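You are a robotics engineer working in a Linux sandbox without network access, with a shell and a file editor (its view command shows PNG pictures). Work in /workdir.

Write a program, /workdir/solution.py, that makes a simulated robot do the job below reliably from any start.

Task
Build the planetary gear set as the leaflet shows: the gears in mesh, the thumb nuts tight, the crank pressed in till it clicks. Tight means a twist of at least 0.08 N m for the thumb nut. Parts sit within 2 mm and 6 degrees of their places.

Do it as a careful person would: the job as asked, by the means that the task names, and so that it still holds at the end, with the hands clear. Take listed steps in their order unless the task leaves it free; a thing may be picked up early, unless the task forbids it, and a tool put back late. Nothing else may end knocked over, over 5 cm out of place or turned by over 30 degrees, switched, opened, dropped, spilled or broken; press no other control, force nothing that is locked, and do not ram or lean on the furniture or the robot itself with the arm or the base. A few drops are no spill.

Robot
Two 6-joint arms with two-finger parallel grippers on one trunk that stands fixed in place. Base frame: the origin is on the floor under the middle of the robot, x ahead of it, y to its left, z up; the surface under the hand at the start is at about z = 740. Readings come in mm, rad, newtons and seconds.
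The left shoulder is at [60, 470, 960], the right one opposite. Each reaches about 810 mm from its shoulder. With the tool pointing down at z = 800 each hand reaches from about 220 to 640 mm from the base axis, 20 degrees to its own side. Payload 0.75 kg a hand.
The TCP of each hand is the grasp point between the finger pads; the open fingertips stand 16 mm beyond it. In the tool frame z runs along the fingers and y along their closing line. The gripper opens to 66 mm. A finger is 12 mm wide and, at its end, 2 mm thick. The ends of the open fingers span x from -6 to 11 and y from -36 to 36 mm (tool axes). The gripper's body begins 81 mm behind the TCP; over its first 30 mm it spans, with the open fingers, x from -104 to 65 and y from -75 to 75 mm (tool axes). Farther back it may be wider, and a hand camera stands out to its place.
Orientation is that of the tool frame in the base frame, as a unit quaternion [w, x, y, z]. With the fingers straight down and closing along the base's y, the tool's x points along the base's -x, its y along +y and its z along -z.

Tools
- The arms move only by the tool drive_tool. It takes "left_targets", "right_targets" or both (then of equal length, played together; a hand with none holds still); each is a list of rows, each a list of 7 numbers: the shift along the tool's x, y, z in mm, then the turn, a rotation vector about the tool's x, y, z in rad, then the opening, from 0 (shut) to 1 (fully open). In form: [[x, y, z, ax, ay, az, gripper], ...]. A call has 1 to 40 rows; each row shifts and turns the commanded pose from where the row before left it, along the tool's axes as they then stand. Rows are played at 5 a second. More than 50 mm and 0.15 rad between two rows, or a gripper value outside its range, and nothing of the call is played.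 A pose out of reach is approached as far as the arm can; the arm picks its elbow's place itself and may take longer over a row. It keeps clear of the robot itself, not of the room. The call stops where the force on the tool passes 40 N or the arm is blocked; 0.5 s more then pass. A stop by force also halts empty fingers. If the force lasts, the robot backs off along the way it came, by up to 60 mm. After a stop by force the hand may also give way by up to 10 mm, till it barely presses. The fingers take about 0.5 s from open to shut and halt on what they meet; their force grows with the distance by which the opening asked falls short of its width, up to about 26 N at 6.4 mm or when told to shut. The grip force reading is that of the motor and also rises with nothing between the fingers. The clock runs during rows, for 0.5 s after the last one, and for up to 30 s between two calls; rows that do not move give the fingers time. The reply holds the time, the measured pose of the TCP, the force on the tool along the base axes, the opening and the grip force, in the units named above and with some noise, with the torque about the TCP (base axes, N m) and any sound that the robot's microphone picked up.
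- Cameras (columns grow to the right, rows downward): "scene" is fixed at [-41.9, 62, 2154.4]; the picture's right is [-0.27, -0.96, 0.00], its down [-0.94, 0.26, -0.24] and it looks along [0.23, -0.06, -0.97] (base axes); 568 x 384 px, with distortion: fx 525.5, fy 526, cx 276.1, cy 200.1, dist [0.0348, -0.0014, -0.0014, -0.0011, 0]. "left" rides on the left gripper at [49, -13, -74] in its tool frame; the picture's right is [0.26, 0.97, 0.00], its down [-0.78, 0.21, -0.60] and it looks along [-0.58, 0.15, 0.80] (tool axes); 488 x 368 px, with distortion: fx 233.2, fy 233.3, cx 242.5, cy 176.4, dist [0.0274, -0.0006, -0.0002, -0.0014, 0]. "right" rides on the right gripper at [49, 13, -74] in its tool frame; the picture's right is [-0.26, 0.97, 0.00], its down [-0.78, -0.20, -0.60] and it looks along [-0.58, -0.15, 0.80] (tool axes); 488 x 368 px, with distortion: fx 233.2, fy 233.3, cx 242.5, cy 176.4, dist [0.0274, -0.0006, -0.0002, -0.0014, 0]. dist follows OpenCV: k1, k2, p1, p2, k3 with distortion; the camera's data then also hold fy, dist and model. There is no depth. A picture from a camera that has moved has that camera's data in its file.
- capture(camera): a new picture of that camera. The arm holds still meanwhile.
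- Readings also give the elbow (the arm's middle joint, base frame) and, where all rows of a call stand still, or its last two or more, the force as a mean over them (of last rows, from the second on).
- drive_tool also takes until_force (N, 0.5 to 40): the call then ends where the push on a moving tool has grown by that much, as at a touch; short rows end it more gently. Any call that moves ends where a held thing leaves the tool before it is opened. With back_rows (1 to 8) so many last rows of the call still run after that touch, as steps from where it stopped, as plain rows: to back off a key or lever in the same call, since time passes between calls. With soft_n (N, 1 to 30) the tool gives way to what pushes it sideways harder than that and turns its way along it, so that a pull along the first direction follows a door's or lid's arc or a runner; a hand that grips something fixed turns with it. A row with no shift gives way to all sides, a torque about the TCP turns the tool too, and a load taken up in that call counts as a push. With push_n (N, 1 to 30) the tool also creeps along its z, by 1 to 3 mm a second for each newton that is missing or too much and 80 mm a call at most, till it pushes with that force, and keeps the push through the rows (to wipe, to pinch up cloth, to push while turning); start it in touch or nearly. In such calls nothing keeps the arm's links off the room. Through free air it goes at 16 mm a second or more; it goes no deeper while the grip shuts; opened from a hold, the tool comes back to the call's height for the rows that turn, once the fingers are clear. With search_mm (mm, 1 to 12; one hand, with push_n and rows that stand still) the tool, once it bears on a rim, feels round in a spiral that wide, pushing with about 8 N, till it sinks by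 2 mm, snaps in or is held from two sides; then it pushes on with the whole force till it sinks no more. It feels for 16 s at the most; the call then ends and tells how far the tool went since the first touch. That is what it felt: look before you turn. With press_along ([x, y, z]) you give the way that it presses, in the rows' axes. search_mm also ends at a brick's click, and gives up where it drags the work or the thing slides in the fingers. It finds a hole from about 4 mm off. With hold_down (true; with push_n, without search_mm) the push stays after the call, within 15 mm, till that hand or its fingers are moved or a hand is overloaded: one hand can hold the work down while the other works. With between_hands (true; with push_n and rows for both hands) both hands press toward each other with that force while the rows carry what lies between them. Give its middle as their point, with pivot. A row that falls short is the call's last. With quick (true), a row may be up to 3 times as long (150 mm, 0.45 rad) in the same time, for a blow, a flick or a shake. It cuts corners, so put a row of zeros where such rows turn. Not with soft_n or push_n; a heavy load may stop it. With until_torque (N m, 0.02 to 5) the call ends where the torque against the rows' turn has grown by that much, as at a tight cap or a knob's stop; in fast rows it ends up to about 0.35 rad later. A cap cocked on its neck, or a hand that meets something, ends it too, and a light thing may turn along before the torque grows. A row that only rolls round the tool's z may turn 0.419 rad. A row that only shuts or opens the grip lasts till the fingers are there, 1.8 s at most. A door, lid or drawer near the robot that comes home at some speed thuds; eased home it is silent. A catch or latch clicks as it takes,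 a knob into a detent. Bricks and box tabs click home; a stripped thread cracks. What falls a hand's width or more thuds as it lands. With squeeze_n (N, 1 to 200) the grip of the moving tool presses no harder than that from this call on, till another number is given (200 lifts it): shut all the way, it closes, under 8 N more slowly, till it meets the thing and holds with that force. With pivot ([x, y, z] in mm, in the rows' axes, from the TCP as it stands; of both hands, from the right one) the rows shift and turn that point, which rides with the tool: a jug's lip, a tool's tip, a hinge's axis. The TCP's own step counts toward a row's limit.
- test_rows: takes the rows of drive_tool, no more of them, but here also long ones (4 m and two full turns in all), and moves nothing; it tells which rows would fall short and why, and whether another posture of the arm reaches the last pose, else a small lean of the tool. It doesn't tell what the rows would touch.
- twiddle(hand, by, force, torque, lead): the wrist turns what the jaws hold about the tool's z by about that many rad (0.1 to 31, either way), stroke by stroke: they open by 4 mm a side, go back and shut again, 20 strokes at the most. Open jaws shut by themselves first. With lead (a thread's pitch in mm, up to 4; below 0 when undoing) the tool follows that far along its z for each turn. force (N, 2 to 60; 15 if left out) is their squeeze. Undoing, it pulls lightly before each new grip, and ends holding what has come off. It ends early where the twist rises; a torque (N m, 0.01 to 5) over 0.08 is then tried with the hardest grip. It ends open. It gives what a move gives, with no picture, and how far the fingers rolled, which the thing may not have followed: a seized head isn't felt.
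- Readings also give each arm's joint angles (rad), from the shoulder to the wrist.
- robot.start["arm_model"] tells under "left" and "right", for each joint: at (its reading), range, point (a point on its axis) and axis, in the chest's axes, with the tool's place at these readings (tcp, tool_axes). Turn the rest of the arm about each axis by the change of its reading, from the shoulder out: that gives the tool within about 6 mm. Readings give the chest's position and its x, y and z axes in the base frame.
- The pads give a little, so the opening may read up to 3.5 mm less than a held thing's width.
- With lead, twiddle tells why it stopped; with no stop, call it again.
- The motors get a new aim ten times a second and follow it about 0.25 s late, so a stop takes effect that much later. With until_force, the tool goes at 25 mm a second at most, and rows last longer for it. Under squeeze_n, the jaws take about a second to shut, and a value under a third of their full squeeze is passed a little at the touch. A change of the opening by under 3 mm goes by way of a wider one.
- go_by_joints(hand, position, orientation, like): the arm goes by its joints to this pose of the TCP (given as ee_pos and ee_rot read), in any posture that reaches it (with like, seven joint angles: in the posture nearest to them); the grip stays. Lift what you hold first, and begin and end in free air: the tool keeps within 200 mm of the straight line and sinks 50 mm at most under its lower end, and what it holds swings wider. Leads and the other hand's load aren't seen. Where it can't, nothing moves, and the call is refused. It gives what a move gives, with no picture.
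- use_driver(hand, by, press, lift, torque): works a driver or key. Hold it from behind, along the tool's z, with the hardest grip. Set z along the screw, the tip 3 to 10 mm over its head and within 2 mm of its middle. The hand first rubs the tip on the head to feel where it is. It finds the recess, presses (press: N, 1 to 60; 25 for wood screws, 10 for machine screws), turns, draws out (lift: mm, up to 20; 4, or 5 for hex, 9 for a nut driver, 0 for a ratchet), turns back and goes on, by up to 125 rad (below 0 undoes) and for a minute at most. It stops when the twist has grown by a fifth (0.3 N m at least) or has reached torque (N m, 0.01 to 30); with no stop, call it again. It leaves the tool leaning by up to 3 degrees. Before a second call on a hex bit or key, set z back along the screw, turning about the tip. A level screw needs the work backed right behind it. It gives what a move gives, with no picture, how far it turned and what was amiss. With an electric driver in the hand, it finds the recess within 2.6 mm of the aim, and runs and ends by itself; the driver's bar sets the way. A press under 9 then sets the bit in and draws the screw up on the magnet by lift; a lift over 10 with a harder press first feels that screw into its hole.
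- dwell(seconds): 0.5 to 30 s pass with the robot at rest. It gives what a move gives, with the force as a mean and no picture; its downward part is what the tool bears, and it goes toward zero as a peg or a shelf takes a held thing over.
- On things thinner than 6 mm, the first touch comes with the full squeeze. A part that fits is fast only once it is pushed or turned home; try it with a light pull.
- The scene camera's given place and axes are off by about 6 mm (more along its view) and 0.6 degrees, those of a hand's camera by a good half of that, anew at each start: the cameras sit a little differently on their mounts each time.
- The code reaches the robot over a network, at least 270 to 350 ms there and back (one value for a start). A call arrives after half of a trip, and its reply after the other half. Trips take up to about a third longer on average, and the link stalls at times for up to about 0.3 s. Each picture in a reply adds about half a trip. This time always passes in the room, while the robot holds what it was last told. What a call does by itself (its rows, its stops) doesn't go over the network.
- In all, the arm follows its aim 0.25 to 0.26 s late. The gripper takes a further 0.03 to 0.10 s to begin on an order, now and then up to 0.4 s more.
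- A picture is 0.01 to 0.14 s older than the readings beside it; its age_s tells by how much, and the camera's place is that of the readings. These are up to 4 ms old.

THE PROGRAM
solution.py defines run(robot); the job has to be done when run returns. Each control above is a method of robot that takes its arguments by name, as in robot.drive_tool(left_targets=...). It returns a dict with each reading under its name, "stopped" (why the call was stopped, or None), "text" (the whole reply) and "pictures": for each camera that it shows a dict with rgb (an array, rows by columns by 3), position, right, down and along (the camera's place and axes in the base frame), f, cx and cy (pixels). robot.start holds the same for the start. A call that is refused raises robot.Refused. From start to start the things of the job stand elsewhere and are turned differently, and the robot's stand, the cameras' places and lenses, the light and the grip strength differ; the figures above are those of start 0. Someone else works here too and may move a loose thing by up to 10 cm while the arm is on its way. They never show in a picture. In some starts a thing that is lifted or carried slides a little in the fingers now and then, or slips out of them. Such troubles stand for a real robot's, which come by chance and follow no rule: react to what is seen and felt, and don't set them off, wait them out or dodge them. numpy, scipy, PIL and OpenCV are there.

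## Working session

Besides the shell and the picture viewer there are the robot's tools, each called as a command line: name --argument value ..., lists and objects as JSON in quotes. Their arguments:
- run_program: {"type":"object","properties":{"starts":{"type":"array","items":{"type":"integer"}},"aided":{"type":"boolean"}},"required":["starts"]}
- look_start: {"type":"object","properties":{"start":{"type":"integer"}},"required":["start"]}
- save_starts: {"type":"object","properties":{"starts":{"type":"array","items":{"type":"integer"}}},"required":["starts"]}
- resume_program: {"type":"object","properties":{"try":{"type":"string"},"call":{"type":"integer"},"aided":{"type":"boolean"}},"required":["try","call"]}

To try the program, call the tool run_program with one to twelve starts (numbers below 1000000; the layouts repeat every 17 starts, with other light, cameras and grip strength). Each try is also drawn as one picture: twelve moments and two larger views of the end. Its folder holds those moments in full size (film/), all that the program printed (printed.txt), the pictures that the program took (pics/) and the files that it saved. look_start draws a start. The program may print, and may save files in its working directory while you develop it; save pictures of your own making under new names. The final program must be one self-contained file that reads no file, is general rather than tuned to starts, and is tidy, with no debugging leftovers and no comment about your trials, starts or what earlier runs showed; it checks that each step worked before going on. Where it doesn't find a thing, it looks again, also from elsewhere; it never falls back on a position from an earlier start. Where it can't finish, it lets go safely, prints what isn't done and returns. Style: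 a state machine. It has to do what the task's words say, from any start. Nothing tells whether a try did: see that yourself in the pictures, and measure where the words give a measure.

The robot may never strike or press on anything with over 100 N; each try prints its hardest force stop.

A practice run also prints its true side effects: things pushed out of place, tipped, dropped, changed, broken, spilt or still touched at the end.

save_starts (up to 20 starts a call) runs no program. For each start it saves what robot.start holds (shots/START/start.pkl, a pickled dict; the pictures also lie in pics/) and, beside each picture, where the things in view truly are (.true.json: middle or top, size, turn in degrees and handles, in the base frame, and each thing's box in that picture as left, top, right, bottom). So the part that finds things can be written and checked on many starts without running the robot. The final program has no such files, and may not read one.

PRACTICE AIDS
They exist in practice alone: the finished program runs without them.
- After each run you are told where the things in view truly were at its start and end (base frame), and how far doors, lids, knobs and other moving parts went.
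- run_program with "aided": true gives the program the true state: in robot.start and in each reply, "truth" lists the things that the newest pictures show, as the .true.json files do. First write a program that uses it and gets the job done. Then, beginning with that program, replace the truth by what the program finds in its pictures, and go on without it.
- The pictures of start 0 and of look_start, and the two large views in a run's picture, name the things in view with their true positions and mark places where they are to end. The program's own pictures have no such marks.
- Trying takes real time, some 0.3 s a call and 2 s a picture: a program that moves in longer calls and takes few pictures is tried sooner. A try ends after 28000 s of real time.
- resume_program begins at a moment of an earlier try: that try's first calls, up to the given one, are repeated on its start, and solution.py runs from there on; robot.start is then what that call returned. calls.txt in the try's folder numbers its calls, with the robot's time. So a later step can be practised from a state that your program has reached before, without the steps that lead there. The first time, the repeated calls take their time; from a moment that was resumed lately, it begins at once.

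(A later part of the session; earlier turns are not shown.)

```bash
cd /workdir && cat dev/sim.py dev/t_around.py dev/build.sh dev/harness.py dev/drops.py dev/ed.py
```

```text
"Dry run of the job with a kinematic robot, stored survey pictures and perfect later perception. args: layouts"
import sys; sys.path.insert(0,'dev')
import lib
from an import *
class Sim:
    class Refused(Exception): pass
    def __init__(s,start): s.start=start;s.t=0;s.pics=0
    def reply(s,h,T,rolling=False):
        q=inverse(Pose(T.p-SHOULDER[h],T.R));a=s.arms[h];q=q-a.lead(q+a.offsets,a.way);T=Pose(SHOULDER[h])@forward(q);j=q*SIGNS[h]
        tq=-.35*T.R[:,2]*(s.state=='screw' and s.job.nut_height<60 and a.opening==0 and rolling)
        return {h+'_joint angles':[j[0],j[1],0,*j[2:]],h+'_ee_pos':T.p,h+'_ee_rot':to_quaternion(T.R),h+'_finger_gap':s.gap(h),'stopped':None,'text':'snap'*(s.state=='press'),'time':s.t,h+'_ft_force':[0,0,0],h+'_ft_torque':tq}
    def gap(s,h):
        a=s.arms[h];j=s.job
        return max(a.opening,7 if s.state=='slide_base' else j.plan.width-1 if j.plan and (j.hand.load or s.state in('grasp','screw')) else 0)
    def drive_tool(s,**k):
        h='left' if 'left_targets' in k else 'right';rows=np.array(k[h+'_targets']);s.t+=.8+.2*len(rows)
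        assert norm(rows[:,:3]).max()<=50 and (norm(rows[:,3:6])<=np.where(norm(rows[:,[0,1,3,4]])==0,.419,.15)).all()
        return s.reply(h,s.arms[h].aim,rows[-1,5]>.002)
    def go_by_joints(s,hand,position,orientation): s.t+=1.5;return s.reply(hand,Pose(position,from_quaternion(orientation)))
def source(s):
    c=[d[5:] for d in sorted(glob.glob('runs/0*')) if int(d.split('start')[1])%17==s and int(d[5:8])>=9 and int(d[5:8]) not in RESUMED and os.path.exists(d+'/log.pkl')];return c[-1] if c else None
RESUMED=(12,13,14,15,16)
def prepare(run):
    f=f'/tmp/stock{run}.pkl';L,H,b,V=restore(run);r=Sim(L[0][2]);j=Job(r);r.arms={h.side:h.arm for h in j.hands};r.job=j
    E={h.side:h.eye for h in j.hands};V=[E[v.picture['cam']].view(dict(v.picture,eye=E[v.picture['cam']])) for v in V[:32]];b=j.bench
    if not os.path.exists(f):
        n=12 if run<'010' else len(states(L)[0]['pics'])
        j.views=V[:n];rest=V[n:];b.base=find_base(j.views);look=Hand.look;Hand.look=lambda s,*a:renewed([rest.pop(0)])[0];j.calibrate();j.take_stock();Hand.look=look
        pickle.dump((b.base.pose,b.tray and b.tray.pose,b.leaflet,[(p.kind.name,p.pose) for p in b.loose],j.tabletop,j.calibration.errors),open(f,'wb'))
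    base,tray,b.leaflet,loose,j.tabletop,err=pickle.load(open(f,'rb'));b.tray=tray and Body(TRAY,tray);b.base=Body(BASE,base);b.loose=[Part(K[n],p) for n,p in loose];setcal(j.hands,err)
    return j,r,renewed(V)
def fake(j,r,V):
    def look(e): r.pics+=1;return e.view(dict(V[0].picture,eye=e,reading=e.arm.reading,gap=e.arm.gap))
    Eye.look=look;lib.locate=lambda view,bench,kind,poses,span,without=None:(1,Part(kind,without.pose));Job.see_load=Job.see_base=lambda *a:True;Calibration.add_base=lambda *a:True
    Job.match_on_site=lambda s,*a:(1,s.part.pose);lib.find_parts=lambda *a,**k:0;lib.find_tray=lambda *a:None
def play(j,r,st,until=0):
    out=[];t0=time.time();b0=j.bench.base.pose.p.copy();cpu=Counter()
    try:
      while st and (len(j.todo)>until or not until):
        n=r.state=st.__name__;t1=time.time();st=j.enter(st);cpu[n]+=time.time()-t1
        if n=='grasp': out.append('%s:%s%d'%(SH[j.part.kind.name][:2],j.hand.side[0],lean_of(j.hand.arm.pose)/DEG+.5)+('' if j.plan.cost<4 else '(%.0f)'%j.plan.cost)+('>' if j.resting_places else ''))
        elif n=='slide_base': out.append('slide%s'%(j.bench.base.pose.p-b0)[:2].round())
        elif n=='screw':
            c=min(j.bench.room((j.tool_on_nut()@Pose(R=rot_z(a)))(GRIPPER_POINTS),None,40) for a in TURNS)
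            if c<30: out.append('sweep%.0f'%c)
        elif n in('set_aside','give_up','search_table','examine'): out.append(n.upper())
    except Exception: import traceback;print(traceback.format_exc()[-600:])
    return ' '.join(map(str,[n,len(j.bench.fitted),'t',round(r.t),'cpu',round(time.time()-t0),[(k,round(v)) for k,v in cpu.most_common(2)],*out]))
def cont(run,n):
    R=Run(run);j=R.job(n);r=Sim(R.L[0][2]);j.robot=r;r.arms={h.side:h.arm for h in j.hands};r.job=j;j.hand=j.hands[0]
    for h in j.hands: h.arm.robot=r;h.arm.take(R.L[[i for s in R.S[:n+1] for i in s['calls']][-1]][2]);h.arm.guess_aim()
    return j,r,list(R.V.values())[:1]
if __name__=='__main__':
  J=[(s,*prepare(s if '_' in s else source(int(s)))) for s in sys.argv[1:] if '_' in s or source(int(s))]
  for s,j,r,V in J: fake(j,r,V);print(s,{SH[k.name]:j.bench.missing(k) for k in KINDS if j.bench.missing(k)} or '',play(j,r,j.make_room),flush=True)
"replays look_around pictures: run:n,n"
import sys; sys.path.insert(0,'dev')
import lib
from an import *
I=lib.identify;M=[]
def spy(*a):
    o=I(*a)
    if o[1]: M.append('%.2f%s%.0f'%(o[0],o[1].middle.round(),math.acos(np.clip(o[1].pose.R[2,2],-1,1))/DEG))
    return o
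lib.identify=spy
for a in sys.argv[1:]:
    R=Run(a.split(':')[0])
    for n in map(int,a.split(':')[1].split(',')) if ':' in a else R.find('look_around'):
        _,V=R.at(n);st,_=R.at(n-1);k=K[st['job']['part'][1]];b=R.bench;del M[:];t=time.time();m=len(b.loose)
        for i in range(len(V)):
            for u in (False,True)[:i+1]: find_parts(V[:i+1],b,unusual=u)
            M.append('|')
            if not b.missing(k): break
        print(R.name,n,SH[k.name],len(V),[p.middle.round() for p in b.loose[m:]],*M,'%.0fs'%(time.time()-t))
#!/bin/bash
# dev build; optional arg: file with a tweak() override
cd /workdir && cat src/*.py dev/rec.py dev/harness.py $1 > solution.py && python solution.py && wc -l solution.py


def _plain(x):
    if isinstance(x,Pose): return ('pose',x.p.copy(),x.R.copy())
    if isinstance(x,Part): return ('part',x.kind.name,_plain(x.pose))
    if isinstance(x,Fit): return ('fit',_plain(x.pose),x.quality,x.support)
    if isinstance(x,Hand): return x.side
    if isinstance(x,Kind): return x.name
    if isinstance(x,(list,tuple)): return [_plain(y) for y in x]
    if isinstance(x,(int,float,str,bool,np.generic,type(None))) or isinstance(x,np.ndarray) and x.size<200: return x
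_ev=[]
def _spy(f,name):
    def g(*a,**k):
        o=f(*a,**k);_ev.append((name,_plain(o)));return o
    return g
_Fit=Fit.__init__
def _fit(s,view,body,*a,**k):
    _Fit(s,view,body,*a,**k)
    if isinstance(body.shape,Assembly): _ev.append(('base',_plain(s)))
    elif len(a)==5 or 'pivot' in k: _ev.append(('load',_plain(s)))
Fit.__init__=_fit;locate=_spy(locate,'locate');Arm.rock=_spy(Arm.rock,'rock')
for _n in 'lower','stroke','match_on_site','height': setattr(Job,_n,_spy(getattr(Job,_n),_n))
class DevJob(Job):
    def enter(s,state):
        t0=time.process_time();s.robot.note('enter',state=state.__name__);del _ev[:];step=_plain(s.todo[:1])
        if max(h.arm.reply.get('time',0) for h in s.hands)>LIMIT[0] or time.time()-s.t0>LIMIT[1]: print('TIME UP');return
        try: return Job.enter(s,state)
        finally:
            b=s.bench;d={k:_plain(v) for k,v in vars(s).items() if k not in('views','todo','resting_places')}
            s.robot.note('state',state=state.__name__,cpu=time.process_time()-t0,job=d,step=step,relay=bool(s.resting_places),loose=_plain(b.loose),fitted=_plain(b.fitted),ev=_ev[-200:],
                base=b.base and _plain(b.base.pose),tray=b.tray and _plain(b.tray.pose),leaflet=b.leaflet and (_plain(b.leaflet.pose),b.leaflet.shape.slabs[0].loops[0]),errors=s.calibration.errors.copy(),hold=s.hand and _plain(s.hand.hold),
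                tabletop=s.tabletop if state.__name__=='take_stock' else None)
LIMIT=[2400,6000]
def run(robot):
    r=Rec(robot);prepare(r)
    try:
        j=DevJob(r);j.t0=time.time();tweak(j,robot);j.run();after(j)
    except Exception as e: r.note("crash",text=traceback.format_exc());print("CRASH",repr(e)[:80])
    finally: r.save()
def tweak(j,robot): pass
def prepare(r): pass
def after(j): pass


# practice only: lets chosen parts fall during a carry, to exercise the recovery
LIMIT=[2700,6500]
def tweak(j,robot):
    rng=np.random.default_rng(int(abs(robot.start['left_ee_pos'][0])*100)+int(robot.start['pictures']['left']['rgb'].sum())%9973)
    drops={int(k):rng.uniform(.12,.95) for k in rng.choice(20,NDROPS,replace=False)}
    carry=j.carry;r=j.robot
    def dropping(**k):
        n=20-len(j.todo);key=j.hand.side+'_targets';f=Rec.__getattr__(r,'drive_tool')
        if j.hand.load and j.in_carry and n in drops and key in k and j.base_goal is None:
            rows=k[key];m=max(3,int(drops.pop(n)*len(rows)));w=min(1,(j.plan.width+3)/66)
            o=f(**{key:rows[:m]+[[0]*6+[w]]*3+[[0]*7]*3});o['stopped']=o['stopped'] or 'the held thing left the tool'
            if o[j.hand.side+'_finger_gap']>3: o=f(**{key:[[0]*7]*3});o['stopped']='the held thing left the tool'
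            r.note('drop',step=n);return o
        return f(**k)
    r.drive_tool=dropping
    enter=j.enter
    def e(state): j.in_carry=state.__name__=='carry';return enter(state)
    j.enter=e
NDROPS=2
def sub(p,*pairs):
    import glob
    p=glob.glob('/workdir/src/'+p+'*')[0] if p[:2].isdigit() else p
    s=open(p).read()
    for a,b in zip(pairs[::2],pairs[1::2]):
        assert s.count(a)==1,(p,a,s.count(a));s=s.replace(a,b)
    open(p,'w').write(s)
```

```bash
cd /workdir && cat src/00_head.py src/10_geom.py src/20_arm.py
```

```text
import math
from collections import Counter, namedtuple
from contextlib import suppress
from copy import copy
from functools import cached_property, lru_cache
from itertools import combinations, islice, product

import cv2
import numpy as np
from scipy.optimize import least_squares
from scipy.spatial import ConvexHull, cKDTree
from scipy.spatial.transform import Rotation

UPPER, FORE, HAND = np.hypot(300.0, 59.55), 300.0, 199.75
CROOK = np.arctan2(59.55, 300.0)
SHOULDER = {"left": np.array([60.0, 470.0, 960.0]), "right": np.array([60.0, -470.0, 960.0])}
UP = np.array([0.0, 0.0, 1.0])
DOWN = np.diag([-1.0, 1.0, -1.0])
DEG = np.pi / 180
TURNS = np.arange(0, 360, 15) * DEG
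TABLE = 740.0


# ---------------------------------------------------------------- geometry

def rot(vector):
    return cv2.Rodrigues(np.asarray(vector, float))[0]


def rot_log(R):
    return Rotation.from_matrix(R).as_rotvec()


def rot_x(a):
    c, s = math.cos(a), math.sin(a)
    return np.array([[1, 0, 0], [0, c, -s], [0, s, c]])


def rot_y(a):
    c, s = math.cos(a), math.sin(a)
    return np.array([[c, 0, s], [0, 1, 0], [-s, 0, c]])


def rot_z(a):
    c, s = math.cos(a), math.sin(a)
    return np.array([[c, -s, 0], [s, c, 0], [0, 0, 1]])


def wrap(a, period=2 * np.pi):
    return (a + period / 2) % period - period / 2


def norm(v):
    return np.linalg.norm(v, axis=-1)


def unit(v):
    v = np.asarray(v, float)
    return v / (norm(v)[..., None] + 1e-12)


def heading(v):
    return math.atan2(v[1], v[0])


def polar(r, a, z=0.0):
    return np.stack(np.broadcast_arrays(r * np.cos(a), r * np.sin(a), z), -1)


def tool_axes(yaw, lean=0.0):
    """Fingers down and closing level, their tips leaning by `lean` toward `yaw`."""
    return rot_z(yaw) @ DOWN @ rot_y(-lean)


class Pose:
    def __init__(self, p=(0, 0, 0), R=None):
        self.p = np.array(p, float)
        self.R = np.eye(3) if R is None else R

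    def __matmul__(self, other):
        return Pose(self.p + self.R @ other.p, self.R @ other.R)

    def __call__(self, points):
        return np.asarray(points, float) @ self.R.T + self.p

    def inv(self):
        return Pose(-self.R.T @ self.p, self.R.T)

    def moved(self, shift):
        return Pose(self.p + shift, self.R)

    def turned(self, R, about):
        return Pose(about + R @ (self.p - about), R @ self.R)

    def toward(self, other, share):
        return Pose(self.p + share * (other.p - self.p), self.R @ rot(share * rot_log(self.R.T @ other.R)))


def forward(q):
    """Tool pose, from the shoulder, for the angles of waist, shoulder, elbow, forearm, wrist and hand."""
    pitch = q[1] + q[2] - np.pi / 2
    out = UPPER * math.sin(q[1] + CROOK) + FORE * math.cos(pitch)
    rise = UPPER * math.cos(q[1] + CROOK) - FORE * math.sin(pitch)
    R = rot_z(q[0]) @ rot_y(pitch) @ rot_x(q[3]) @ rot_y(q[4]) @ rot_x(q[5]) @ rot_y(np.pi / 2)
    return Pose(HAND * R[:, 2] + [out * math.cos(q[0]), out * math.sin(q[0]), rise], R)


def inverse(pose):
    """Joint angles (elbow up, wrist bent down) that come nearest to a tool pose from the shoulder."""
    d = pose.p - HAND * pose.R[:, 2]
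    span = min(max(math.sqrt(d @ d), 10.0), UPPER + FORE - 1e-6)
    waist = heading(d)
    slope = math.atan2(d[2], math.hypot(d[0], d[1]))
    shoulder = np.pi / 2 - slope - math.acos((UPPER ** 2 + span ** 2 - FORE ** 2) / (2 * UPPER * span)) - CROOK
    pitch = math.acos((FORE ** 2 + span ** 2 - UPPER ** 2) / (2 * FORE * span)) - slope
    W = rot_y(-pitch) @ rot_z(-waist) @ pose.R @ rot_y(-np.pi / 2)
    return np.array([waist, shoulder, pitch + np.pi / 2 - shoulder, math.atan2(W[1, 0], -W[2, 0]),
                     math.acos(min(1.0, max(-1.0, W[0, 0]))), math.atan2(W[0, 1], W[0, 2])])


# ---------------------------------------------------------------- arm

SIGNS = {"left": np.array([-1, 1, 1, -1, 1, -1]), "right": np.ones(6)}
STIFFNESS = np.array([43, 265, 227, 78, 37, 10.4]) * 1000  # N mm per rad
LOWEST = np.array([-2.0, -1.7, 0.2, -1.5, 0.35, -2.85])
HIGHEST = np.array([2.0, 1.2, 3.0, 1.5, 2.1, 2.85])
FULL_GAP = 66.0
REACH = 592.0
STILL, SINKING = np.zeros(6), np.eye(6)[1]


class Interrupted(Exception):
    """A move ended before its last row."""


def from_quaternion(q):
    return Rotation.from_quat([q[1], q[2], q[3], q[0]]).as_matrix()


def to_quaternion(R):
    return np.roll(Rotation.from_matrix(R).as_quat(), 1).tolist()


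def difference(a, b):
    """Shift and turn that lead from pose b to pose a."""
    return np.r_[a.p - b.p, rot_log(a.R @ b.R.T)]


def jacobian(q):
    here = forward(q)
    return np.array([difference(forward(q + step), here) for step in np.eye(6) * 1e-5]).T * 1e5


class Arm:
    """One arm, driven in true poses: it allows for joint offsets, sag and friction."""

    def __init__(self, robot, side):
        self.robot, self.side = robot, side
        self.nominal = self.shoulder = Pose(SHOULDER[side])
        self.offsets = np.zeros(6)
        self.trim = np.zeros((2, 6))
        self.way = STILL
        self.opening = FULL_GAP
        self.clicked = False
        self.take(robot.start)
        self.guess_aim()

    def take(self, reply):
        side = self.side
        q = np.array(reply[side + "_joint angles"])[[0, 1, 3, 4, 5, 6]] * SIGNS[side]
        told = Pose(reply[side + "_ee_pos"] - SHOULDER[side], from_quaternion(reply[side + "_ee_rot"]))
        weight = 0.0007 / np.array([0.07, 0.07, 0.07, 0.001, 0.001, 0.001])
        J = jacobian(q) * weight[:, None]
        self.reading = q + np.linalg.solve(J.T @ J + np.eye(6), J.T @ (difference(told, forward(q)) * weight))
        self.gap = reply[side + "_finger_gap"]
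        self.clicked |= "snap" in reply.get("text", "")
        self.reply = reply

    @property
    def q(self):
        return self.reading + self.offsets

    @property
    def pose(self):
        return self.forward(self.q)

    def forward(self, q):
        return self.shoulder @ forward(q)

    def inverse(self, pose):
        return inverse(self.shoulder.inv() @ pose)

    def wrist(self, pose):
        return pose.p - HAND * pose.R[:, 2] - self.shoulder.p

    def strain(self, pose, reach=REACH):
        """How awkward a tool pose is; infinite where it cannot be taken."""
        span = norm(self.wrist(pose))
        if span > reach:
            return np.inf
        q = self.inverse(pose)
        if (q < LOWEST).any() or (q > HIGHEST).any():
            return np.inf
        return max(0, span - 570) / 20 + 0.15 * q[5] ** 2 + 0.5 * q[3] ** 2 + 2 * max(0, 0.7 - q[4])

    def within_reach(self, pose):
        """The pose, drawn in and set more upright as far as that is needed to take it."""
        for _ in range(12):
            wrist = self.wrist(pose)
            spare = math.sqrt((REACH - 0.1) ** 2 - min(wrist[2], 500) ** 2) - norm(wrist[:2])
            nearer = pose.moved(polar(min(spare, 0), heading(wrist)))
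            q = self.inverse(nearer)
            if (q == np.clip(q, LOWEST, HIGHEST))[:5].all():
                break
            pose = pose.turned(rot(0.15 * np.cross(UP, pose.R[:, 2])), pose.p)
        return self.forward(np.clip(q, LOWEST, HIGHEST))

    def lead(self, q, way):
        """How far the aim has to be ahead of joints that move the given way (0: at rest)."""
        out = UPPER * math.sin(q[1] + CROOK) + FORE * math.sin(q[1] + q[2])
        sag = np.array([0, 0.0465 * out, 6.5, 0, 0, 0]) / 1000
        friction = np.array([4.5, 0.0285 * out, 9.3, 3.6, 2.7, 3.3]) / 1000
        return way * friction - sag + (1 + way) / 2 * self.trim[0] + (1 - way) / 2 * self.trim[1]

    @property
    def efforts(self):
        """The joints' torques, in N mm, beyond what holds up the arm."""
        wrench = np.r_[self.reply[self.side + "_ft_force"], 1000 * np.array(self.reply[self.side + "_ft_torque"])]
        return -jacobian(self.reading).T @ wrench

    def guess_aim(self):
        ahead = self.lead(self.q, STILL) + self.efforts / STIFFNESS * [0.4, 1, 1, 1, 1, 1]
        self.aim, self.aim_known = self.nominal @ forward(self.reading + ahead), False

    def synchronise(self):
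        """Makes the robot's commanded pose known again. The hand must be in free air."""
        aim = self.nominal @ forward(self.reading + self.lead(self.q, STILL))
        self.take(self.robot.go_by_joints(hand=self.side, position=aim.p.tolist(), orientation=to_quaternion(aim.R)))
        self.aim, self.aim_known = aim, True

    def row(self, shift, turn):
        """A row, rounded as the robot rounds it, by which the aim is moved on."""
        shift, turn = np.round(shift, 1), np.round(turn / DEG, 2) * DEG
        self.aim = self.aim @ Pose(shift, rot(turn))
        return [*shift.tolist(), *turn.tolist(), float(np.clip(self.opening / FULL_GAP, 0, 1))]

    def send(self, rows, **options):
        for first in range(0, len(rows), 40):
            self.take(self.robot.drive_tool(**{self.side + "_targets": rows[first:first + 40]}, **options))
            if self.reply["stopped"]:
                self.aim, self.aim_known = self.nominal @ forward(self.reading), False
                raise Interrupted(self.reply["stopped"])
            if "out of reach" in self.reply["text"]:
                self.guess_aim()
                raise Interrupted("out of reach")

    def rows(self, steps):
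        """The rows for steps of (true joint angles, way of each joint, gap)."""
        rows = []
        for q, self.way, self.opening in steps:
            goal = self.nominal @ forward(q - self.offsets + self.lead(q, self.way))
            change = difference(goal, self.aim)
            for left in range(int(max(norm(change[:3]) / 49, norm(change[3:]) / 0.148)) + 1, 0, -1):
                step = self.aim.inv() @ self.aim.toward(goal, 1 / left)
                rows.append(self.row(step.p, rot_log(step.R)))
        return rows

    def play(self, steps):
        self.send(self.rows(steps))

    def roll(self, angle, **options):
        """Turns the hand alone till its joint is aimed at an angle."""
        turn = angle - self.offsets[5] - inverse(self.nominal.inv() @ self.aim)[5]
        count = int(abs(turn) / 0.4) + 1
        self.send([self.row(0 * UP, turn / count * UP) for _ in range(count)], **options)

    def follow(self, path, gap=None, gentle=False, learn=True, keep=0):
        """Goes along joint angles, one set a row, and eases into the last. The gap changes after `keep` rows."""
        gap = self.opening if gap is None else gap
        path = np.array([self.q, *path])
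        last = path[-1] - path[-2]
        if np.abs(last).max() > 0.006:
            path = np.vstack([path[:-1], path[-1] - 0.35 * last, path[-1] - 0.08 * last, path[-1]])
        if gentle and np.abs(path[1] - path[0]).max() > 0.012:
            path = np.vstack([path[0], path[0] + [[0.15], [0.5]] * (path[1] - path[0]), path[1:]])
        steps = []
        for k in range(1, len(path)):
            moving = np.ptp(path[max(0, k - 5):k + 2], axis=0) > 0.0005
            steps.append((path[k], np.sign(path[k] - path[k - 1]) * moving, gap if k > keep else self.opening))
        self.play([(path[0], 0.8 * steps[0][1], steps[0][2])] * gentle + steps)
        if learn and self.aim_known:
            miss = np.clip(path[-1] - self.q, -0.006, 0.006)
            self.trim += 0.15 * miss * [self.way > 0, self.way < 0]

    def line(self, start, goal, speed):
        change = difference(goal, start)
        count = int(max(norm(change[:3]) / (speed / 5), norm(change[3:]) / 0.13)) + 1
        return [self.inverse(start.toward(goal, (k + 1) / count)) for k in range(count)]

    def move(self, goal, speed=100, gap=None, learn=True):
        """Goes to a pose on a straight line, at `speed` mm a second."""
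        self.follow(self.line(self.pose, goal, speed), gap, True, learn)

    def settle(self, goal, point, within=0.4, tries=16):
        """Nudges the arm till a point that rides with the tool is where it would be in the goal pose."""
        wanted = self.inverse(goal)
        for attempt in range(tries):
            miss, off = goal(point) - self.pose(point), wanted - self.q
            if norm(miss[:2]) < within * (1 + attempt / 8) and abs(miss[2]) < 1 + attempt / 10 and np.abs(off).max() < 0.012 + attempt / 1000:
                return
            way = np.sign(off) * (np.abs(off) > 0.008) * [0, 0, 0, 1, 1, 1]
            q = np.where(way, wanted, np.r_[self.q[:3], wanted[3:] - np.clip(off[3:], -0.004, 0.004)])
            miss, outward = goal(point) - self.forward(q)(point), polar(1, q[0])
            change = np.linalg.solve(jacobian(q)[:3, :3], miss)
            change[0] *= abs(miss @ np.cross(UP, outward)) > 0.6 * within
            change[1:] *= abs(miss @ outward) > 0.6 * within or abs(miss[2]) > 0.8
            self.play([(q + np.r_[change, 0, 0, 0], way + np.r_[np.sign(change), 0, 0, 0], self.opening)])

    def rock(self, tool, point, size, twist):
        """Leans lightly on the load at a tool pose, while the wrist swings a point about and turns the load round it."""
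        q = self.inverse(tool)
        swing, lean = np.linalg.inv(jacobian(q)[:2, 3:5]), -3 / jacobian(q)[2, 1]
        path = [q]
        for k in range(1, 14):
            turned = self.inverse(tool.turned(rot_z(twist * math.sin(k * np.pi / 7)), tool(point)))
            path.append(turned + np.r_[0, 0, 0, swing @ polar(size, k)[:2], 0])
        path = np.array([*path, q]) + lean * SINKING
        self.play([(q, np.r_[0, 1, 0, np.sign(step[3:])], self.opening) for q, step in zip(path[1:], np.diff(path, axis=0))])

    def bend(self, force):
        """How far the joints' aim has to be set off for the tool to exert a force."""
        return jacobian(self.q)[:3].T @ force / STIFFNESS

    def grip(self, gap, weight=0.0):
        """Lets the joints go slack and moves the fingers. With a weight over 1 the arm then bears down."""
        self.play([(self.q, STILL, self.opening), (self.q, STILL, gap), (self.q, STILL, gap)])
        if weight:
            self.play([(self.q, weight * SINKING, gap)])
```

```bash
cd /workdir && cat src/70_bench.py src/80_plan.py
```

```text
# ---------------------------------------------------------------- the bench

def box_points(low, high, spacing):
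    """Points on the faces of a box."""
    axes = [np.linspace(a, b, int((b - a) / spacing) + 2) for a, b in zip(low, high)]
    points = np.stack(np.meshgrid(*axes), -1).reshape(-1, len(low))
    return points[((points == low) | (points == high)).any(1)]


def finger_points():
    rings, z = [], FINGER[0, 0]
    while z > FINGER[-1, 0]:
        x0, x1, y0, y1 = (np.interp(-z, -FINGER[:, 0], FINGER[:, k]) for k in range(1, 5))
        spacing = 3 + 0.04 * (FINGER[0, 0] - z)
        rings += [[x, y, z] for x, y in box_points((x0, y0), (x1, y1), spacing)]
        z -= spacing
    return np.array(rings)


FINGER_POINTS = finger_points()
GRIPPER_POINTS = np.vstack([box_points((-104, -75, -111), (65, 75, -81), 13), box_points((25, -38, -81), (65, 38, -68), 13),
                            box_points((-25, -75, -81), (25, 75, -75), 13), box_points((-70, -45, -240), (70, 45, -130), 30)])
PAD, FINGERTIP = np.array([3.0, 0.0, 13.0]), np.array([3.0, 0.0, 15.6])
TRUNK = Body(Shape(Slab(800, 835, np.array([[-100, -600], [183, -600], [183, 600], [-100, 600]]), tone=None),
                   *[Slab(835, top, circle(r, at), tone=None) for at in SHOULDER.values() for r, top in ((110, 850), (70, 1000))]),
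             Pose())


def fingers(gap):
    one = FINGER_POINTS + [0, gap / 2, 0]
    return np.vstack([one, one * [1, -1, 1]])


class Part(Body):
    def __init__(self, kind, pose):
        super().__init__(kind.shape, pose)
        self.kind = kind


class Assembly:
    """The base and the parts on it as one shape."""

    middle, size = BASE.middle, BASE.size

    def __init__(self, bench):
        self.parts = [Part(part.kind, bench.base.pose.inv() @ part.pose) for part in bench.fitted]
        unsteady = CRANK if any(part.kind is PLANET for part in self.parts) else RING
        self.guides = [Body(part.kind.guide, part.pose) for part in self.parts if part.kind is not unsteady]

    def hides(self, points, eye):
        return np.any([member.hides(points, eye) for member in [BASE, *self.parts]], 0)

    def edges(self, eye):
        return np.vstack([member.edges(eye) for member in [BASE, *self.guides]])


class Bench:
    """What is known to lie where."""

    def __init__(self):
        self.base = self.tray = self.leaflet = None
        self.loose, self.fitted, self.phantoms = [], [], []

    def bodies(self, without=None):
        everything = [TRUNK, self.base, self.tray, self.leaflet, *self.loose, *self.fitted]
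        return [body for body in everything if body is not None and body is not without]

    def missing(self, kind):
        return sum(step.kind is kind for step in STEPS) - sum(part.kind is kind for part in self.loose + self.fitted)

    def put_base(self, pose):
        change, self.base.pose = pose @ self.base.pose.inv(), pose
        for part in self.fitted:
            part.pose = change @ part.pose

    def under(self, spot, kind):
        """The point on which a part would stand at a spot."""
        height = 0.0
        if self.tray is not None:
            local = self.tray.pose.inv()(spot)[:2]
            if kind is BEARING and norm(TRAY_PEGS[:, :2] - local).min() < 15:
                height = PEG_TOP
            elif TRAY.slabs[0].flat_distance(local) < 0:
                height = TRAY_TOP
        return np.array([spot[0], spot[1], TABLE + height])

    def lying_on(self, part):
        """A loose part of another kind that would be lifted along with this one, or None."""
        lifted = np.vstack([part.pose(part.shape.skin) + z * UP for z in (6, 12, 18)])
        return next((other for other in self.loose if other.kind is not part.kind and other.distance(lifted).min() < 0), None)

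    def room(self, points, without=None, enough=12.0):
        """The least distance between points and anything on the bench, up to `enough`."""
        least = min(enough, points[:, 2].min() - TABLE + 2)
        for body in self.bodies(without):
            near = norm(points - body.middle) < body.shape.size + least
            if near.any():
                least = min(least, body.distance(points[near]).min())
        return least

    def clearance(self, tool, gap, without=None):
        return min(self.room(tool(fingers(gap)), without), self.room(tool(GRIPPER_POINTS), without, 18) - 6)


class Hand:
    """An arm with its camera and its load, moving clear of what is on the bench."""

    def __init__(self, robot, side, bench):
        self.arm, self.side, self.bench = Arm(robot, side), side, bench
        self.eye = Eye(self.arm)
        self.sign = np.sign(SHOULDER[side][1])
        self.load = self.hold = None
        self.other = None
        self.parked = False

    def clearance(self, tool, gap):
        least = self.bench.clearance(tool, gap)
        return min(least, self.bench.room((tool @ self.hold)(self.load.shape.skin))) if self.load else least

    def route(self, goal, gap):
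        """Joint angles that lead up, across at the lowest clear height, and down to the goal."""
        arm, start = self.arm, self.arm.pose
        for height in np.arange(min(start.p[2], goal.p[2]), 1060, 15):
            ends = [arm.within_reach(pose.moved(UP * max(0, height - pose.p[2]))) for pose in (start, goal)]
            first, last = (arm.inverse(pose) for pose in ends)
            fine = [arm.forward(q) for q in np.linspace(first, last, 9)]
            change = np.array([difference(a, b) for a, b in zip(fine, fine[1:])])
            count = int(8 * max(norm(change[:, :3]).max() / 44, norm(change[:, 3:]).max() / 0.135)) + 1
            across = [arm.forward(q) for q in np.linspace(first, last, 3 * count + 1)]
            across = [arm.within_reach(pose.moved(UP * (z - pose.p[2])))
                      for pose, z in zip(across, np.linspace(ends[0].p[2], ends[1].p[2], len(across)))]
            if all(self.clearance(pose, max(gap, arm.gap)) > 11 for pose in across):
                break
        up = arm.line(start, ends[0], 110) if ends[0].p[2] > start.p[2] + 1 else []
        down = arm.line(ends[1], goal, 110) if ends[1].p[2] > goal.p[2] + 1 else []
        return up + up[-1:], [arm.inverse(pose) for pose in across[3::3]] + [last] * bool(down) + down

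    def travel(self, goal, gap=None):
        """Goes to a pose through free air, with the other arm out of the way."""
        self.other.park()
        self.parked = False
        self.go(goal, gap)

    def go(self, goal, gap=None):
        gap = self.arm.opening if gap is None else gap
        up, onward = self.route(goal, gap)
        self.arm.follow(up + onward, gap, gentle=True, keep=len(up) + 2 * bool(up))
        if not self.arm.aim_known:
            self.arm.synchronise()

    def park(self):
        if not self.parked:
            self.go(Pose([270, self.sign * 500, 980], tool_axes(0)))
            self.arm.synchronise()
            self.parked = True

    def viewpoint(self, point, distance, yaw=0.0, lean=0.0, side=0.0):
        """A tool pose whose camera sees a point just short of the fingertips; yaw counts from straight out."""
        out = heading(point - SHOULDER[self.side])
        R = rot(polar(side * DEG, out)) @ tool_axes(out + yaw * DEG, lean * DEG)
        return self.arm.within_reach(Pose(point - R @ [49 - 0.41 * distance, 0, 0.91 * distance - 74], R))

    def vantages(self, body):
        """Clear tool poses that show a body from the side, the best first."""
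        def worth(tool):
            view = View(self.arm.robot.start["pictures"][self.side], tool @ self.eye.mount, tool, FULL_GAP)
            return visible_share(view, body, self.bench.bodies(body)) * norm(unit(view.camera.p - body.middle)[:2])

        tools = [self.viewpoint(body.middle, 175, yaw, lean) for yaw in range(-120, 121, 40) for lean in (8, 22)]
        return sorted((tool for tool in tools if self.clearance(tool, FULL_GAP) > 10), key=worth, reverse=True)

    def look(self, tool=None, gap=FULL_GAP):
        if tool is not None:
            self.travel(tool, gap)
        return self.eye.look()


# ---------------------------------------------------------------- choosing grips

Plan = namedtuple("Plan", "cost hand source grasp width opening")


def spun(pose, angles):
    return [pose @ Pose(R=rot_z(a)) for a in angles]


def lean_of(tool):
    return math.acos(min(1.0, max(-1.0, -tool.R[2, 2])))


@lru_cache(None)
def grasps_of(kind, upright):
    """For each grip and side of the hand, the tool poses in the part's frame in which only the pads touch it."""
    found = []
    for grip, side, lean in product(kind.grips, (1, -1), [0] if upright else range(-180, 180, 5)):
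        grasp = Pose(grip.point, grip.axes @ tool_axes(side * np.pi / 2, lean * DEG)) @ Pose(-PAD * [not upright, 1, 1])
        if kind.shape.distance(grasp(fingers(grip.width + 3))).min() > 0.5:
            room = kind.shape.distance(grasp(fingers(grip.width + 5))).min()
            found.append((grip._replace(cost=grip.cost + 2 * max(0, 1.8 - room)), side, grasp))
    return found


class Planner:
    """Chooses hand, grip and tool poses for taking one part somewhere."""

    def __init__(self, hands, bench, part):
        self.hands, self.bench, self.part, self.kind = hands, bench, part, part.kind
        self.pick = lru_cache(None)(self.pick)

    def best(self, hand, tools, gap, least=0.4, reach=REACH):
        """The cost and the number of the best of some tool poses, each to be reached from above."""
        arm, best = hand.arm, (np.inf, None)
        for strain, k in sorted((arm.strain(tool, reach) + 8 * tool.R[2, 1] ** 2, k) for k, tool in enumerate(tools)):
            if strain >= best[0] - 0.3:
                break
            above = tools[k].moved(40 * UP)
            room = self.bench.clearance(tools[k], gap, self.part)
            if room > least and arm.strain(above, reach) < np.inf and self.bench.clearance(above.moved(30 * UP), gap, self.part) > least:
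                best = min(best, (strain + max(0, 3 / (room - least + 0.4) - 0.6), k), key=lambda option: option[0])
        return best

    def grasps(self, source, target, upright):
        """The grasps that suit both ends of the way."""
        frames = self.frames(source)[:2]
        for grip, side, grasp in grasps_of(self.kind, upright):
            if side < 0 and grip.point[0] == 0 and self.kind is not CRANK and abs(target.R[2, 2]) > 0.99:
                continue
            ends = target @ grasp, min((frame @ grasp for frame in frames), key=lean_of)
            if all(lean_of(tool) < 58 * DEG and abs(tool.R[2, 1]) < 0.5 for tool in ends):
                yield grip.cost + sum(2 * lean_of(tool) ** 2 for tool in ends), grasp, grip.width

    def frames(self, pose):
        """The turns of a part about its axis that offer the fingers the same grips."""
        if self.kind.period > 1:
            return spun(pose, np.arange(0, 6.28, self.kind.period))
        if abs(pose.R[2, 2]) > 0.95:
            return spun(pose, TURNS)
        level = math.atan2(-pose.R[2, 0], pose.R[2, 1])
        return spun(pose, [level + tilt * DEG + flip for tilt in (0, -12, 12, -24, 24) for flip in (0, np.pi)])

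    def pick(self, hand, source, grasp, width):
        """The cost of picking the part up with a grasp, and the frame and the opening for it."""
        frames = self.frames(source)
        for spare in 12, 6:
            opening = min(FULL_GAP, width + spare)
            cost, k = self.best(hand, [frame @ grasp for frame in frames], opening)
            if cost < 2:
                break
        return cost, frames[k or 0], opening

    def transfer(self, source, targets, limit=np.inf, upright=False):
        """The best plan for taking the part from one pose to any of the targets, or None."""
        best = Plan(limit, None, None, None, 0, 0)
        for cost, grasp, width in sorted(self.grasps(source, targets[0], upright), key=lambda option: option[0]):
            for hand in self.hands if cost < best.cost - 0.2 else ():
                pick, frame, opening = self.pick(hand, source, grasp, width)
                if cost + pick < best.cost:
                    total = cost + pick + self.best(hand, [target @ grasp for target in targets], width + 3)[0]
                    if total < best.cost:
                        best = Plan(total, hand, frame, grasp, width, opening)
        return best if best.hand else None
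```

```bash
cd /workdir && cat dev/an.py dev/brief.py dev/t_end.py dev/t_look.py dev/rec.py dev/lib.py
```

```text
"summary of a run's log: python dev/an.py 010_start0 [from_state_index]"
import sys; sys.path.insert(0,'dev')
from lib import *
def P_(x): return Pose(x[1],x[2])
def states(L):
    out=[];cur=None;t=0
    for i,(n,k,o) in enumerate(L):
        if n=='note' and k['tag']=='enter': cur=dict(name=k['state'],i0=i,t0=t,calls=[],pics=[])
        elif n=='note' and k['tag']=='state': cur.update(k,i1=i,t1=t);out.append(cur)
        elif cur is not None and n!='note':
            t=o.get('time',t);(cur['pics'] if n=='capture' else cur['calls']).append(i)
    return out
def callno(L,i): return sum(n not in('note','start') for n,k,o in L[:i+1])
SH={'ball bearing':'bea','ring gear':'rin','guide roller':'rol','planet gear':'pla','sun gear':'sun','spacer sleeve':'sle','spider plate':'spi','thumb nut':'nut','crank':'cra'}
if __name__=='__main__':
  for run in sys.argv[1:]:
    L,P=load(run);S=states(L);print('==',run)
    line=''
    for n,s in enumerate(S):
        j=s['job'];nm=s['name'];h=j['hand'];last=L[s['calls'][-1]][2] if s['calls'] else {}
        x=''
        if nm in('choose','plan_clearing','slide_base','survey'):
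            print(line);line='#%d t%d c%d '%(n,s['t0'],callno(L,s['i0']))+(SH[j['part'][1]]+' ' if j['part'] and nm!='slide_base' else '')
        if nm=='approach': x='%s %.2f'%(h[0],j['seen'][0])
        if nm=='grasp': x='g%.1f'%last[h+'_finger_gap']
        if nm=='sight':
            e,lo,fi=j['load_fits'];d=difference(P_(lo[1]),P_(e));x='q%.2f/%.2f d%s %s b%.2f'%(lo[2],fi[2],d[:3].round(1),(d[3:]/DEG).round(1),j['base_fit'][2])
        if nm in('insert','screw'): x='p%d w%d h%.1f'%(j.get('pecks',0),j['wiggles'],j.get('reached',0))
        if s['t1']-s['t0']>.3 or x: line+='%s(%.0f%s) '%(nm[:5],s['t1']-s['t0'],' '+x if x else '')
        elif nm not in('choose','make_room'): line+=nm+' '
    print(line)
K={k.name:k for k in KINDS}
class Run:
    def __init__(s,run):
        s.L,s.H,s.bench,V=restore(run);s.S=states(s.L);s.V={v.picture['i']:v for v in V};s.name=run
    def at(s,n):
        "sets the bench as after state n; returns state and its views"
        st=s.S[n];b=s.bench;setcal(list(s.H.values()),st['errors'])
        b.base=Body(BASE,P_(st['base']));b.tray=st['tray'] and Body(TRAY,P_(st['tray']))
        b.leaflet=st['leaflet'] and Body(Shape(Slab(-25,2,st['leaflet'][1],tone=None)),P_(st['leaflet'][0]))
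        b.loose=[Part(K[p[1]],P_(p[2])) for p in st['loose']];b.fitted=[Part(K[p[1]],P_(p[2])) for p in st['fitted']]
        return st,renewed([s.V[i] for i in st['pics'] if i in s.V])
    def find(s,name,kind=None): return [n for n,st in enumerate(s.S) if st['name']==name and (kind is None or st['job']['part'] and SH[st['job']['part'][1]] in kind)]
    def arm(s,i,h): a=s.H[h].arm;a.take(s.L[i][2]);return a
    def track(s,name,tol=2):
        "prints when the truth of a named thing changes"
        seen=[]
        for i,(n,k,o) in enumerate(s.L):
            for t in o.get('truth') or ():
                if name in t['name']:
                    c=np.array(t['centre']);st=max([m for m,x in enumerate(s.S) if x['i0']<=i] or [-1])
                    old=[x for x in seen if norm(c-x[0])<tol]
                    if old: old[0][2]=st
                    else: seen.append([c,st,st])
        print(name,*['%s#%d-%d'%(c.round(1),a,b) for c,a,b in seen])
    def job(s,n):
        st,V=s.at(n);r=Fake();r.start=s.L[0][2];j=Job(r);j.bench=s.bench;j.hands=list(s.H.values());j.tabletop=[x['tabletop'] for x in s.S if x['tabletop'] is not None][0]
        j.todo=STEPS[sum(x['name']=='tick_off' for x in s.S[:n+1]):];return j
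    def path(s,i):
        "true poses that the rows of call i aim at (backwards from where it ended)"
        n,k,o=s.L[i];h='left' if 'left_targets' in k else 'right';a=s.arm(i,h);T=a.nominal@forward(a.reading);out=[]
        for r in k[h+'_targets'][::-1]:
            out.append((a.forward(inverse(a.nominal.inv()@T)+a.offsets),r[6]*66));T=T@Pose(r[:3],rot(r[3:6])).inv()
        return out[::-1]
"one line per run; run:a-b lists states a..b with events"
import sys; sys.path.insert(0,'dev')
from an import *
def evs(s):
    o=[];E=s['ev'];g=lambda n:[e[1] for e in E if e[0]==n]
    if g('locate') and s['name']=='approach': o.append('loc'+','.join('%.2f'%x[0] for x in g('locate')))
    if g('load') and s['name'] in('sight','set_down'): o.append('load%.2f'%max(x[2] for x in g('load')))
    if g('base'): o.append('b'+','.join('%.2f'%x[2] for x in g('base')[:9]))
    if g('match_on_site'): x=max(g('match_on_site'),key=lambda m:m[0]);o.append('site%.2f@%.1f'%(x[0],x[1][1][2]-s['base'][1][2]-s['step'][0][4]))
    if g('lower'): o.append('peck%d rock%d h%.1f'%(len(g('lower')),len(g('rock')),g('height')[-1]-s['step'][0][3]))
    if g('stroke'): o.append('str'+''.join(str(int(x)) for x in g('stroke'))+' t'+''.join(str(int(x)) for x in g('tighten'))+' nut%.1f'%s['job']['nut_height'])
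    return ' '.join(o)
USUAL='survey calibrate take_stock make_room choose approach grasp carry sight insert release inspect tick_off start_nut plan_relay plan_clearing'.split()
if __name__=='__main__':
 for a in sys.argv[1:]:
    run=a.split(':')[0];L,P=load(run);S=states(L);o=[]
    if ':' in a:
        i,k=map(int,a.split(':')[1].split('-'))
        for n,s in list(enumerate(S))[i:k+1]: o.append('\n'*(s['name']=='choose')+'%d:%s(%s%.0fs%s)'%(n,s['name'],(SH[s['job']['part'][1]]+' '+s['job']['hand'][0]+' ' if s['name']=='choose' and s['job']['part'] else ''),s['t1']-s['t0'],' '+evs(s) if evs(s) else ''))
        print(run,*o);continue
    for n,s in enumerate(S):
        j=s['job'];nm=s['name'];g=lambda k:[e[1] for e in s['ev'] if e[0]==k]
        if nm=='insert' and g('lower'):
            d=g('height')[-1]-s['step'][0][3];p,w=len(g('lower'))-1,len(g('rock'));o.append(SH[j['part'][1]][:2]+('P%d'%p)*(p>0)+('w%d'%w)*(w>0)+('%+.0f'%d)*int(abs(d)>2)+('#%d'%n)*(p>0 or w>1))
        elif nm=='approach' and S[n-1]['name']=='grasp' or nm=='carry' and S[n-1]['name']!='grasp': o.append('RE'+nm+'#%d'%n)
        elif nm=='screw': o.append('N%d%s'%(len(g('stroke')),'' if j['felt_home'] else '!#%d'%n))
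        elif nm=='set_down': o.append(SH[j['part'][1]][:2]+'>')
        elif nm not in USUAL: o.append(nm[:10].upper()+'#%d'%n)
    print(run,*o,'t%.0f'%S[-1]['t1'],L[-1][1].get('text','')[-200:])
"nut twists and crank clicks per run"
import sys; sys.path.insert(0,'dev')
from an import *
for run in sys.argv[1:]:
    R=Run(run);o=[]
    for n in R.find('screw'):
        st,_=R.at(n);h=st['job']['hand'];E=[]
        for i in st['calls']:
            rows=R.L[i][1].get(h+'_targets')
            if rows and rows[-1][6]==0 and rows[-1][:5]==[0]*5 and rows[-1][5]>0: E.append(R.arm(i,h).efforts[5])
        o.append('nut%s@%.1f'%(''.join(str(np.round(E[-3:]).astype(int).tolist()).split()),st['job']['nut_height']))
    for n,st in enumerate(R.S):
        for i in st['calls']:
            t=R.L[i][2]['text']
            if 'heard' in t: o.append('%s#%d:%s'%(st['name'],n,t[t.find('heard')+6:].split('\n')[0][:30]))
    print(run,*o)
"pictures of the present part in given states: run:n,n,... (zoom via Z env)"
import sys; sys.path.insert(0,'dev')
from an import *
ims=[];Z=float(os.environ.get('Z',2.2))
for a in sys.argv[1:]:
    run,ns=a.split(':');R=Run(run)
    for n in map(int,ns.split(',')):
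        st,V=R.at(n);k=K[st['job']['part'][1]];T=P_(st['job']['part'][2])
        for v in V[-1:]:
            if st['name'] in('sight','set_down'): T=v.tool@P_(st['hold'])
            if st['name'] in('look_around','search_base','search_table','examine'):
                c=[p for p in R.bench.loose if p.kind is k]
                if c: T=c[-1].pose
            b=Part(k,T);ims.append(show(v,[b],R.bench.bodies()[:3],size=320,zoom=Z,label='%s %d %s'%(run[-2:],n,st['name'])))
            c=[t for t in v.picture.get('truth') or () if t['name']==k.name]
            t=min(c,key=lambda t:norm(t['centre']-b.middle)) if c else {}
            print(run,n,st['name'],'est',b.middle.round(1),'tilt %.0f'%(math.acos(np.clip(T.R[2,2],-1,1))/DEG),'true',t.get('centre'),t.get('tilt'))
mont(ims,'v/a.png',4)


import pickle, time, traceback
class Rec:
    def __init__(s, robot):
        s._r = robot; s.start = robot.start; s.Refused = robot.Refused; s.log = [('start', {}, robot.start)]
    def __getattr__(s, name):
        def f(**k):
            t0 = time.time(); o = getattr(s._r, name)(**k); o['wall'] = (t0, time.time()); s.log.append((name, k, o)); return o
        return f
    def note(s, tag, **k): s.log.append(('note', dict(tag=tag, **k), {}))
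    def save(s): pickle.dump(s.log, open('log.pkl', 'wb'))
import os,glob,pickle,sys,time
_d=os.path.dirname(os.path.abspath(__file__))
for _f in sorted(glob.glob(_d+'/../src/*.py')): exec(compile(open(_f).read(),_f,'exec'))
from mont import mont
np.set_printoptions(precision=2,suppress=True,linewidth=200)
def load(run):
    L=pickle.load(open(glob.glob(f'/workdir/runs/{run}/log.pkl')[0],'rb'));out=[];last=L[0][2];note={}
    for i,(n,k,o) in enumerate(L):
        if 'left_ee_pos' in o: last=o
        if n=='note': note=k
        if n=='capture':
            p=o['pictures'][k['camera']];p['cam']=k['camera'];p['rd']=last;p['truth']=o.get('truth');p['note']=note;p['i']=i;out.append(p)
    return L,out
def bgr(p,flip=True,gam=1.):
    im=p['rgb'][...,::-1]
    if gam!=1: im=(255*(im/255.)**gam).astype('u1')
    return np.ascontiguousarray(im[::-1,::-1] if flip else im)
def show(v,bodies,others=(),size=300,crop=True,gam=.7,label=None,zoom=1.25):
    b=bodies[0];im=bgr(v.picture,False,gam)
    if crop:
        c=v.project(b.middle);hw=max(12,np.abs(v.project(b.pose(b.shape.skin))-c).max()*zoom);k=size/2/hw;W=H=size
    else: k=size/im.shape[1];c=np.array(im.shape[1::-1])/2;W,H=size,int(im.shape[0]*k)
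    f=-1 if v.tool is not None or im.shape[1]==488 else 1
    M=np.array([[f*k,0,W/2-f*k*c[0]],[0,f*k,H/2-f*k*c[1]]]);im=cv2.warpAffine(im,M,(W,H),flags=cv2.INTER_CUBIC)
    for b in bodies:
        rows,px,ac=v.outline(b,[x for x in [*bodies,*others] if x is not b])
        for u,r in zip(px,rows): cv2.circle(im,tuple(np.round(M@[*u,1]).astype(int)),1 if crop else 0,(0,255,0) if r[9]>0 else (255,0,255) if r[9]<0 else (255,255,0),-1)
    if label: cv2.putText(im,label,(2,12),0,.4,(0,0,0),3);cv2.putText(im,label,(2,12),0,.4,(0,255,255),1)
    return im
from plot import plot
class Fake:
    def capture(s,camera): return {'pictures':{camera:s.p}}
def restore(run):
    "uncalibrated hands, and views of the run's pictures"
    L,P=load(run);r=Fake();r.start=L[0][2];bench=Bench();H={h:Hand(r,h,bench) for h in SHOULDER};H['left'].other,H['right'].other=H['right'],H['left']
    V=[]
    for p in P:
        if p['cam']!='scene': h=H[p['cam']];h.arm.take(p['rd']);r.p=p;V.append(h.eye.look())
    return L,H,bench,V
def truths(L,upto=None):
    T={}
    for n,k,o in L[:upto]:
        for t in o.get('truth') or (): T[t['name'],tuple(np.round(np.array(t['centre'])/8).astype(int))]=t
    return list(T.values())
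def setcal(hands,err):
    for h,own in zip(hands,err.reshape(2,-1)*Calibration.SPREAD):
        eye=h.eye;eye.arm.offsets,eye.mount=own[:6],eye.stated.turned(rot(own[9:12]),eye.stated.p).moved(own[6:9]);eye.arm.shoulder=eye.arm.nominal@Pose(own[12:15],rot([*own[15:],0]))
```

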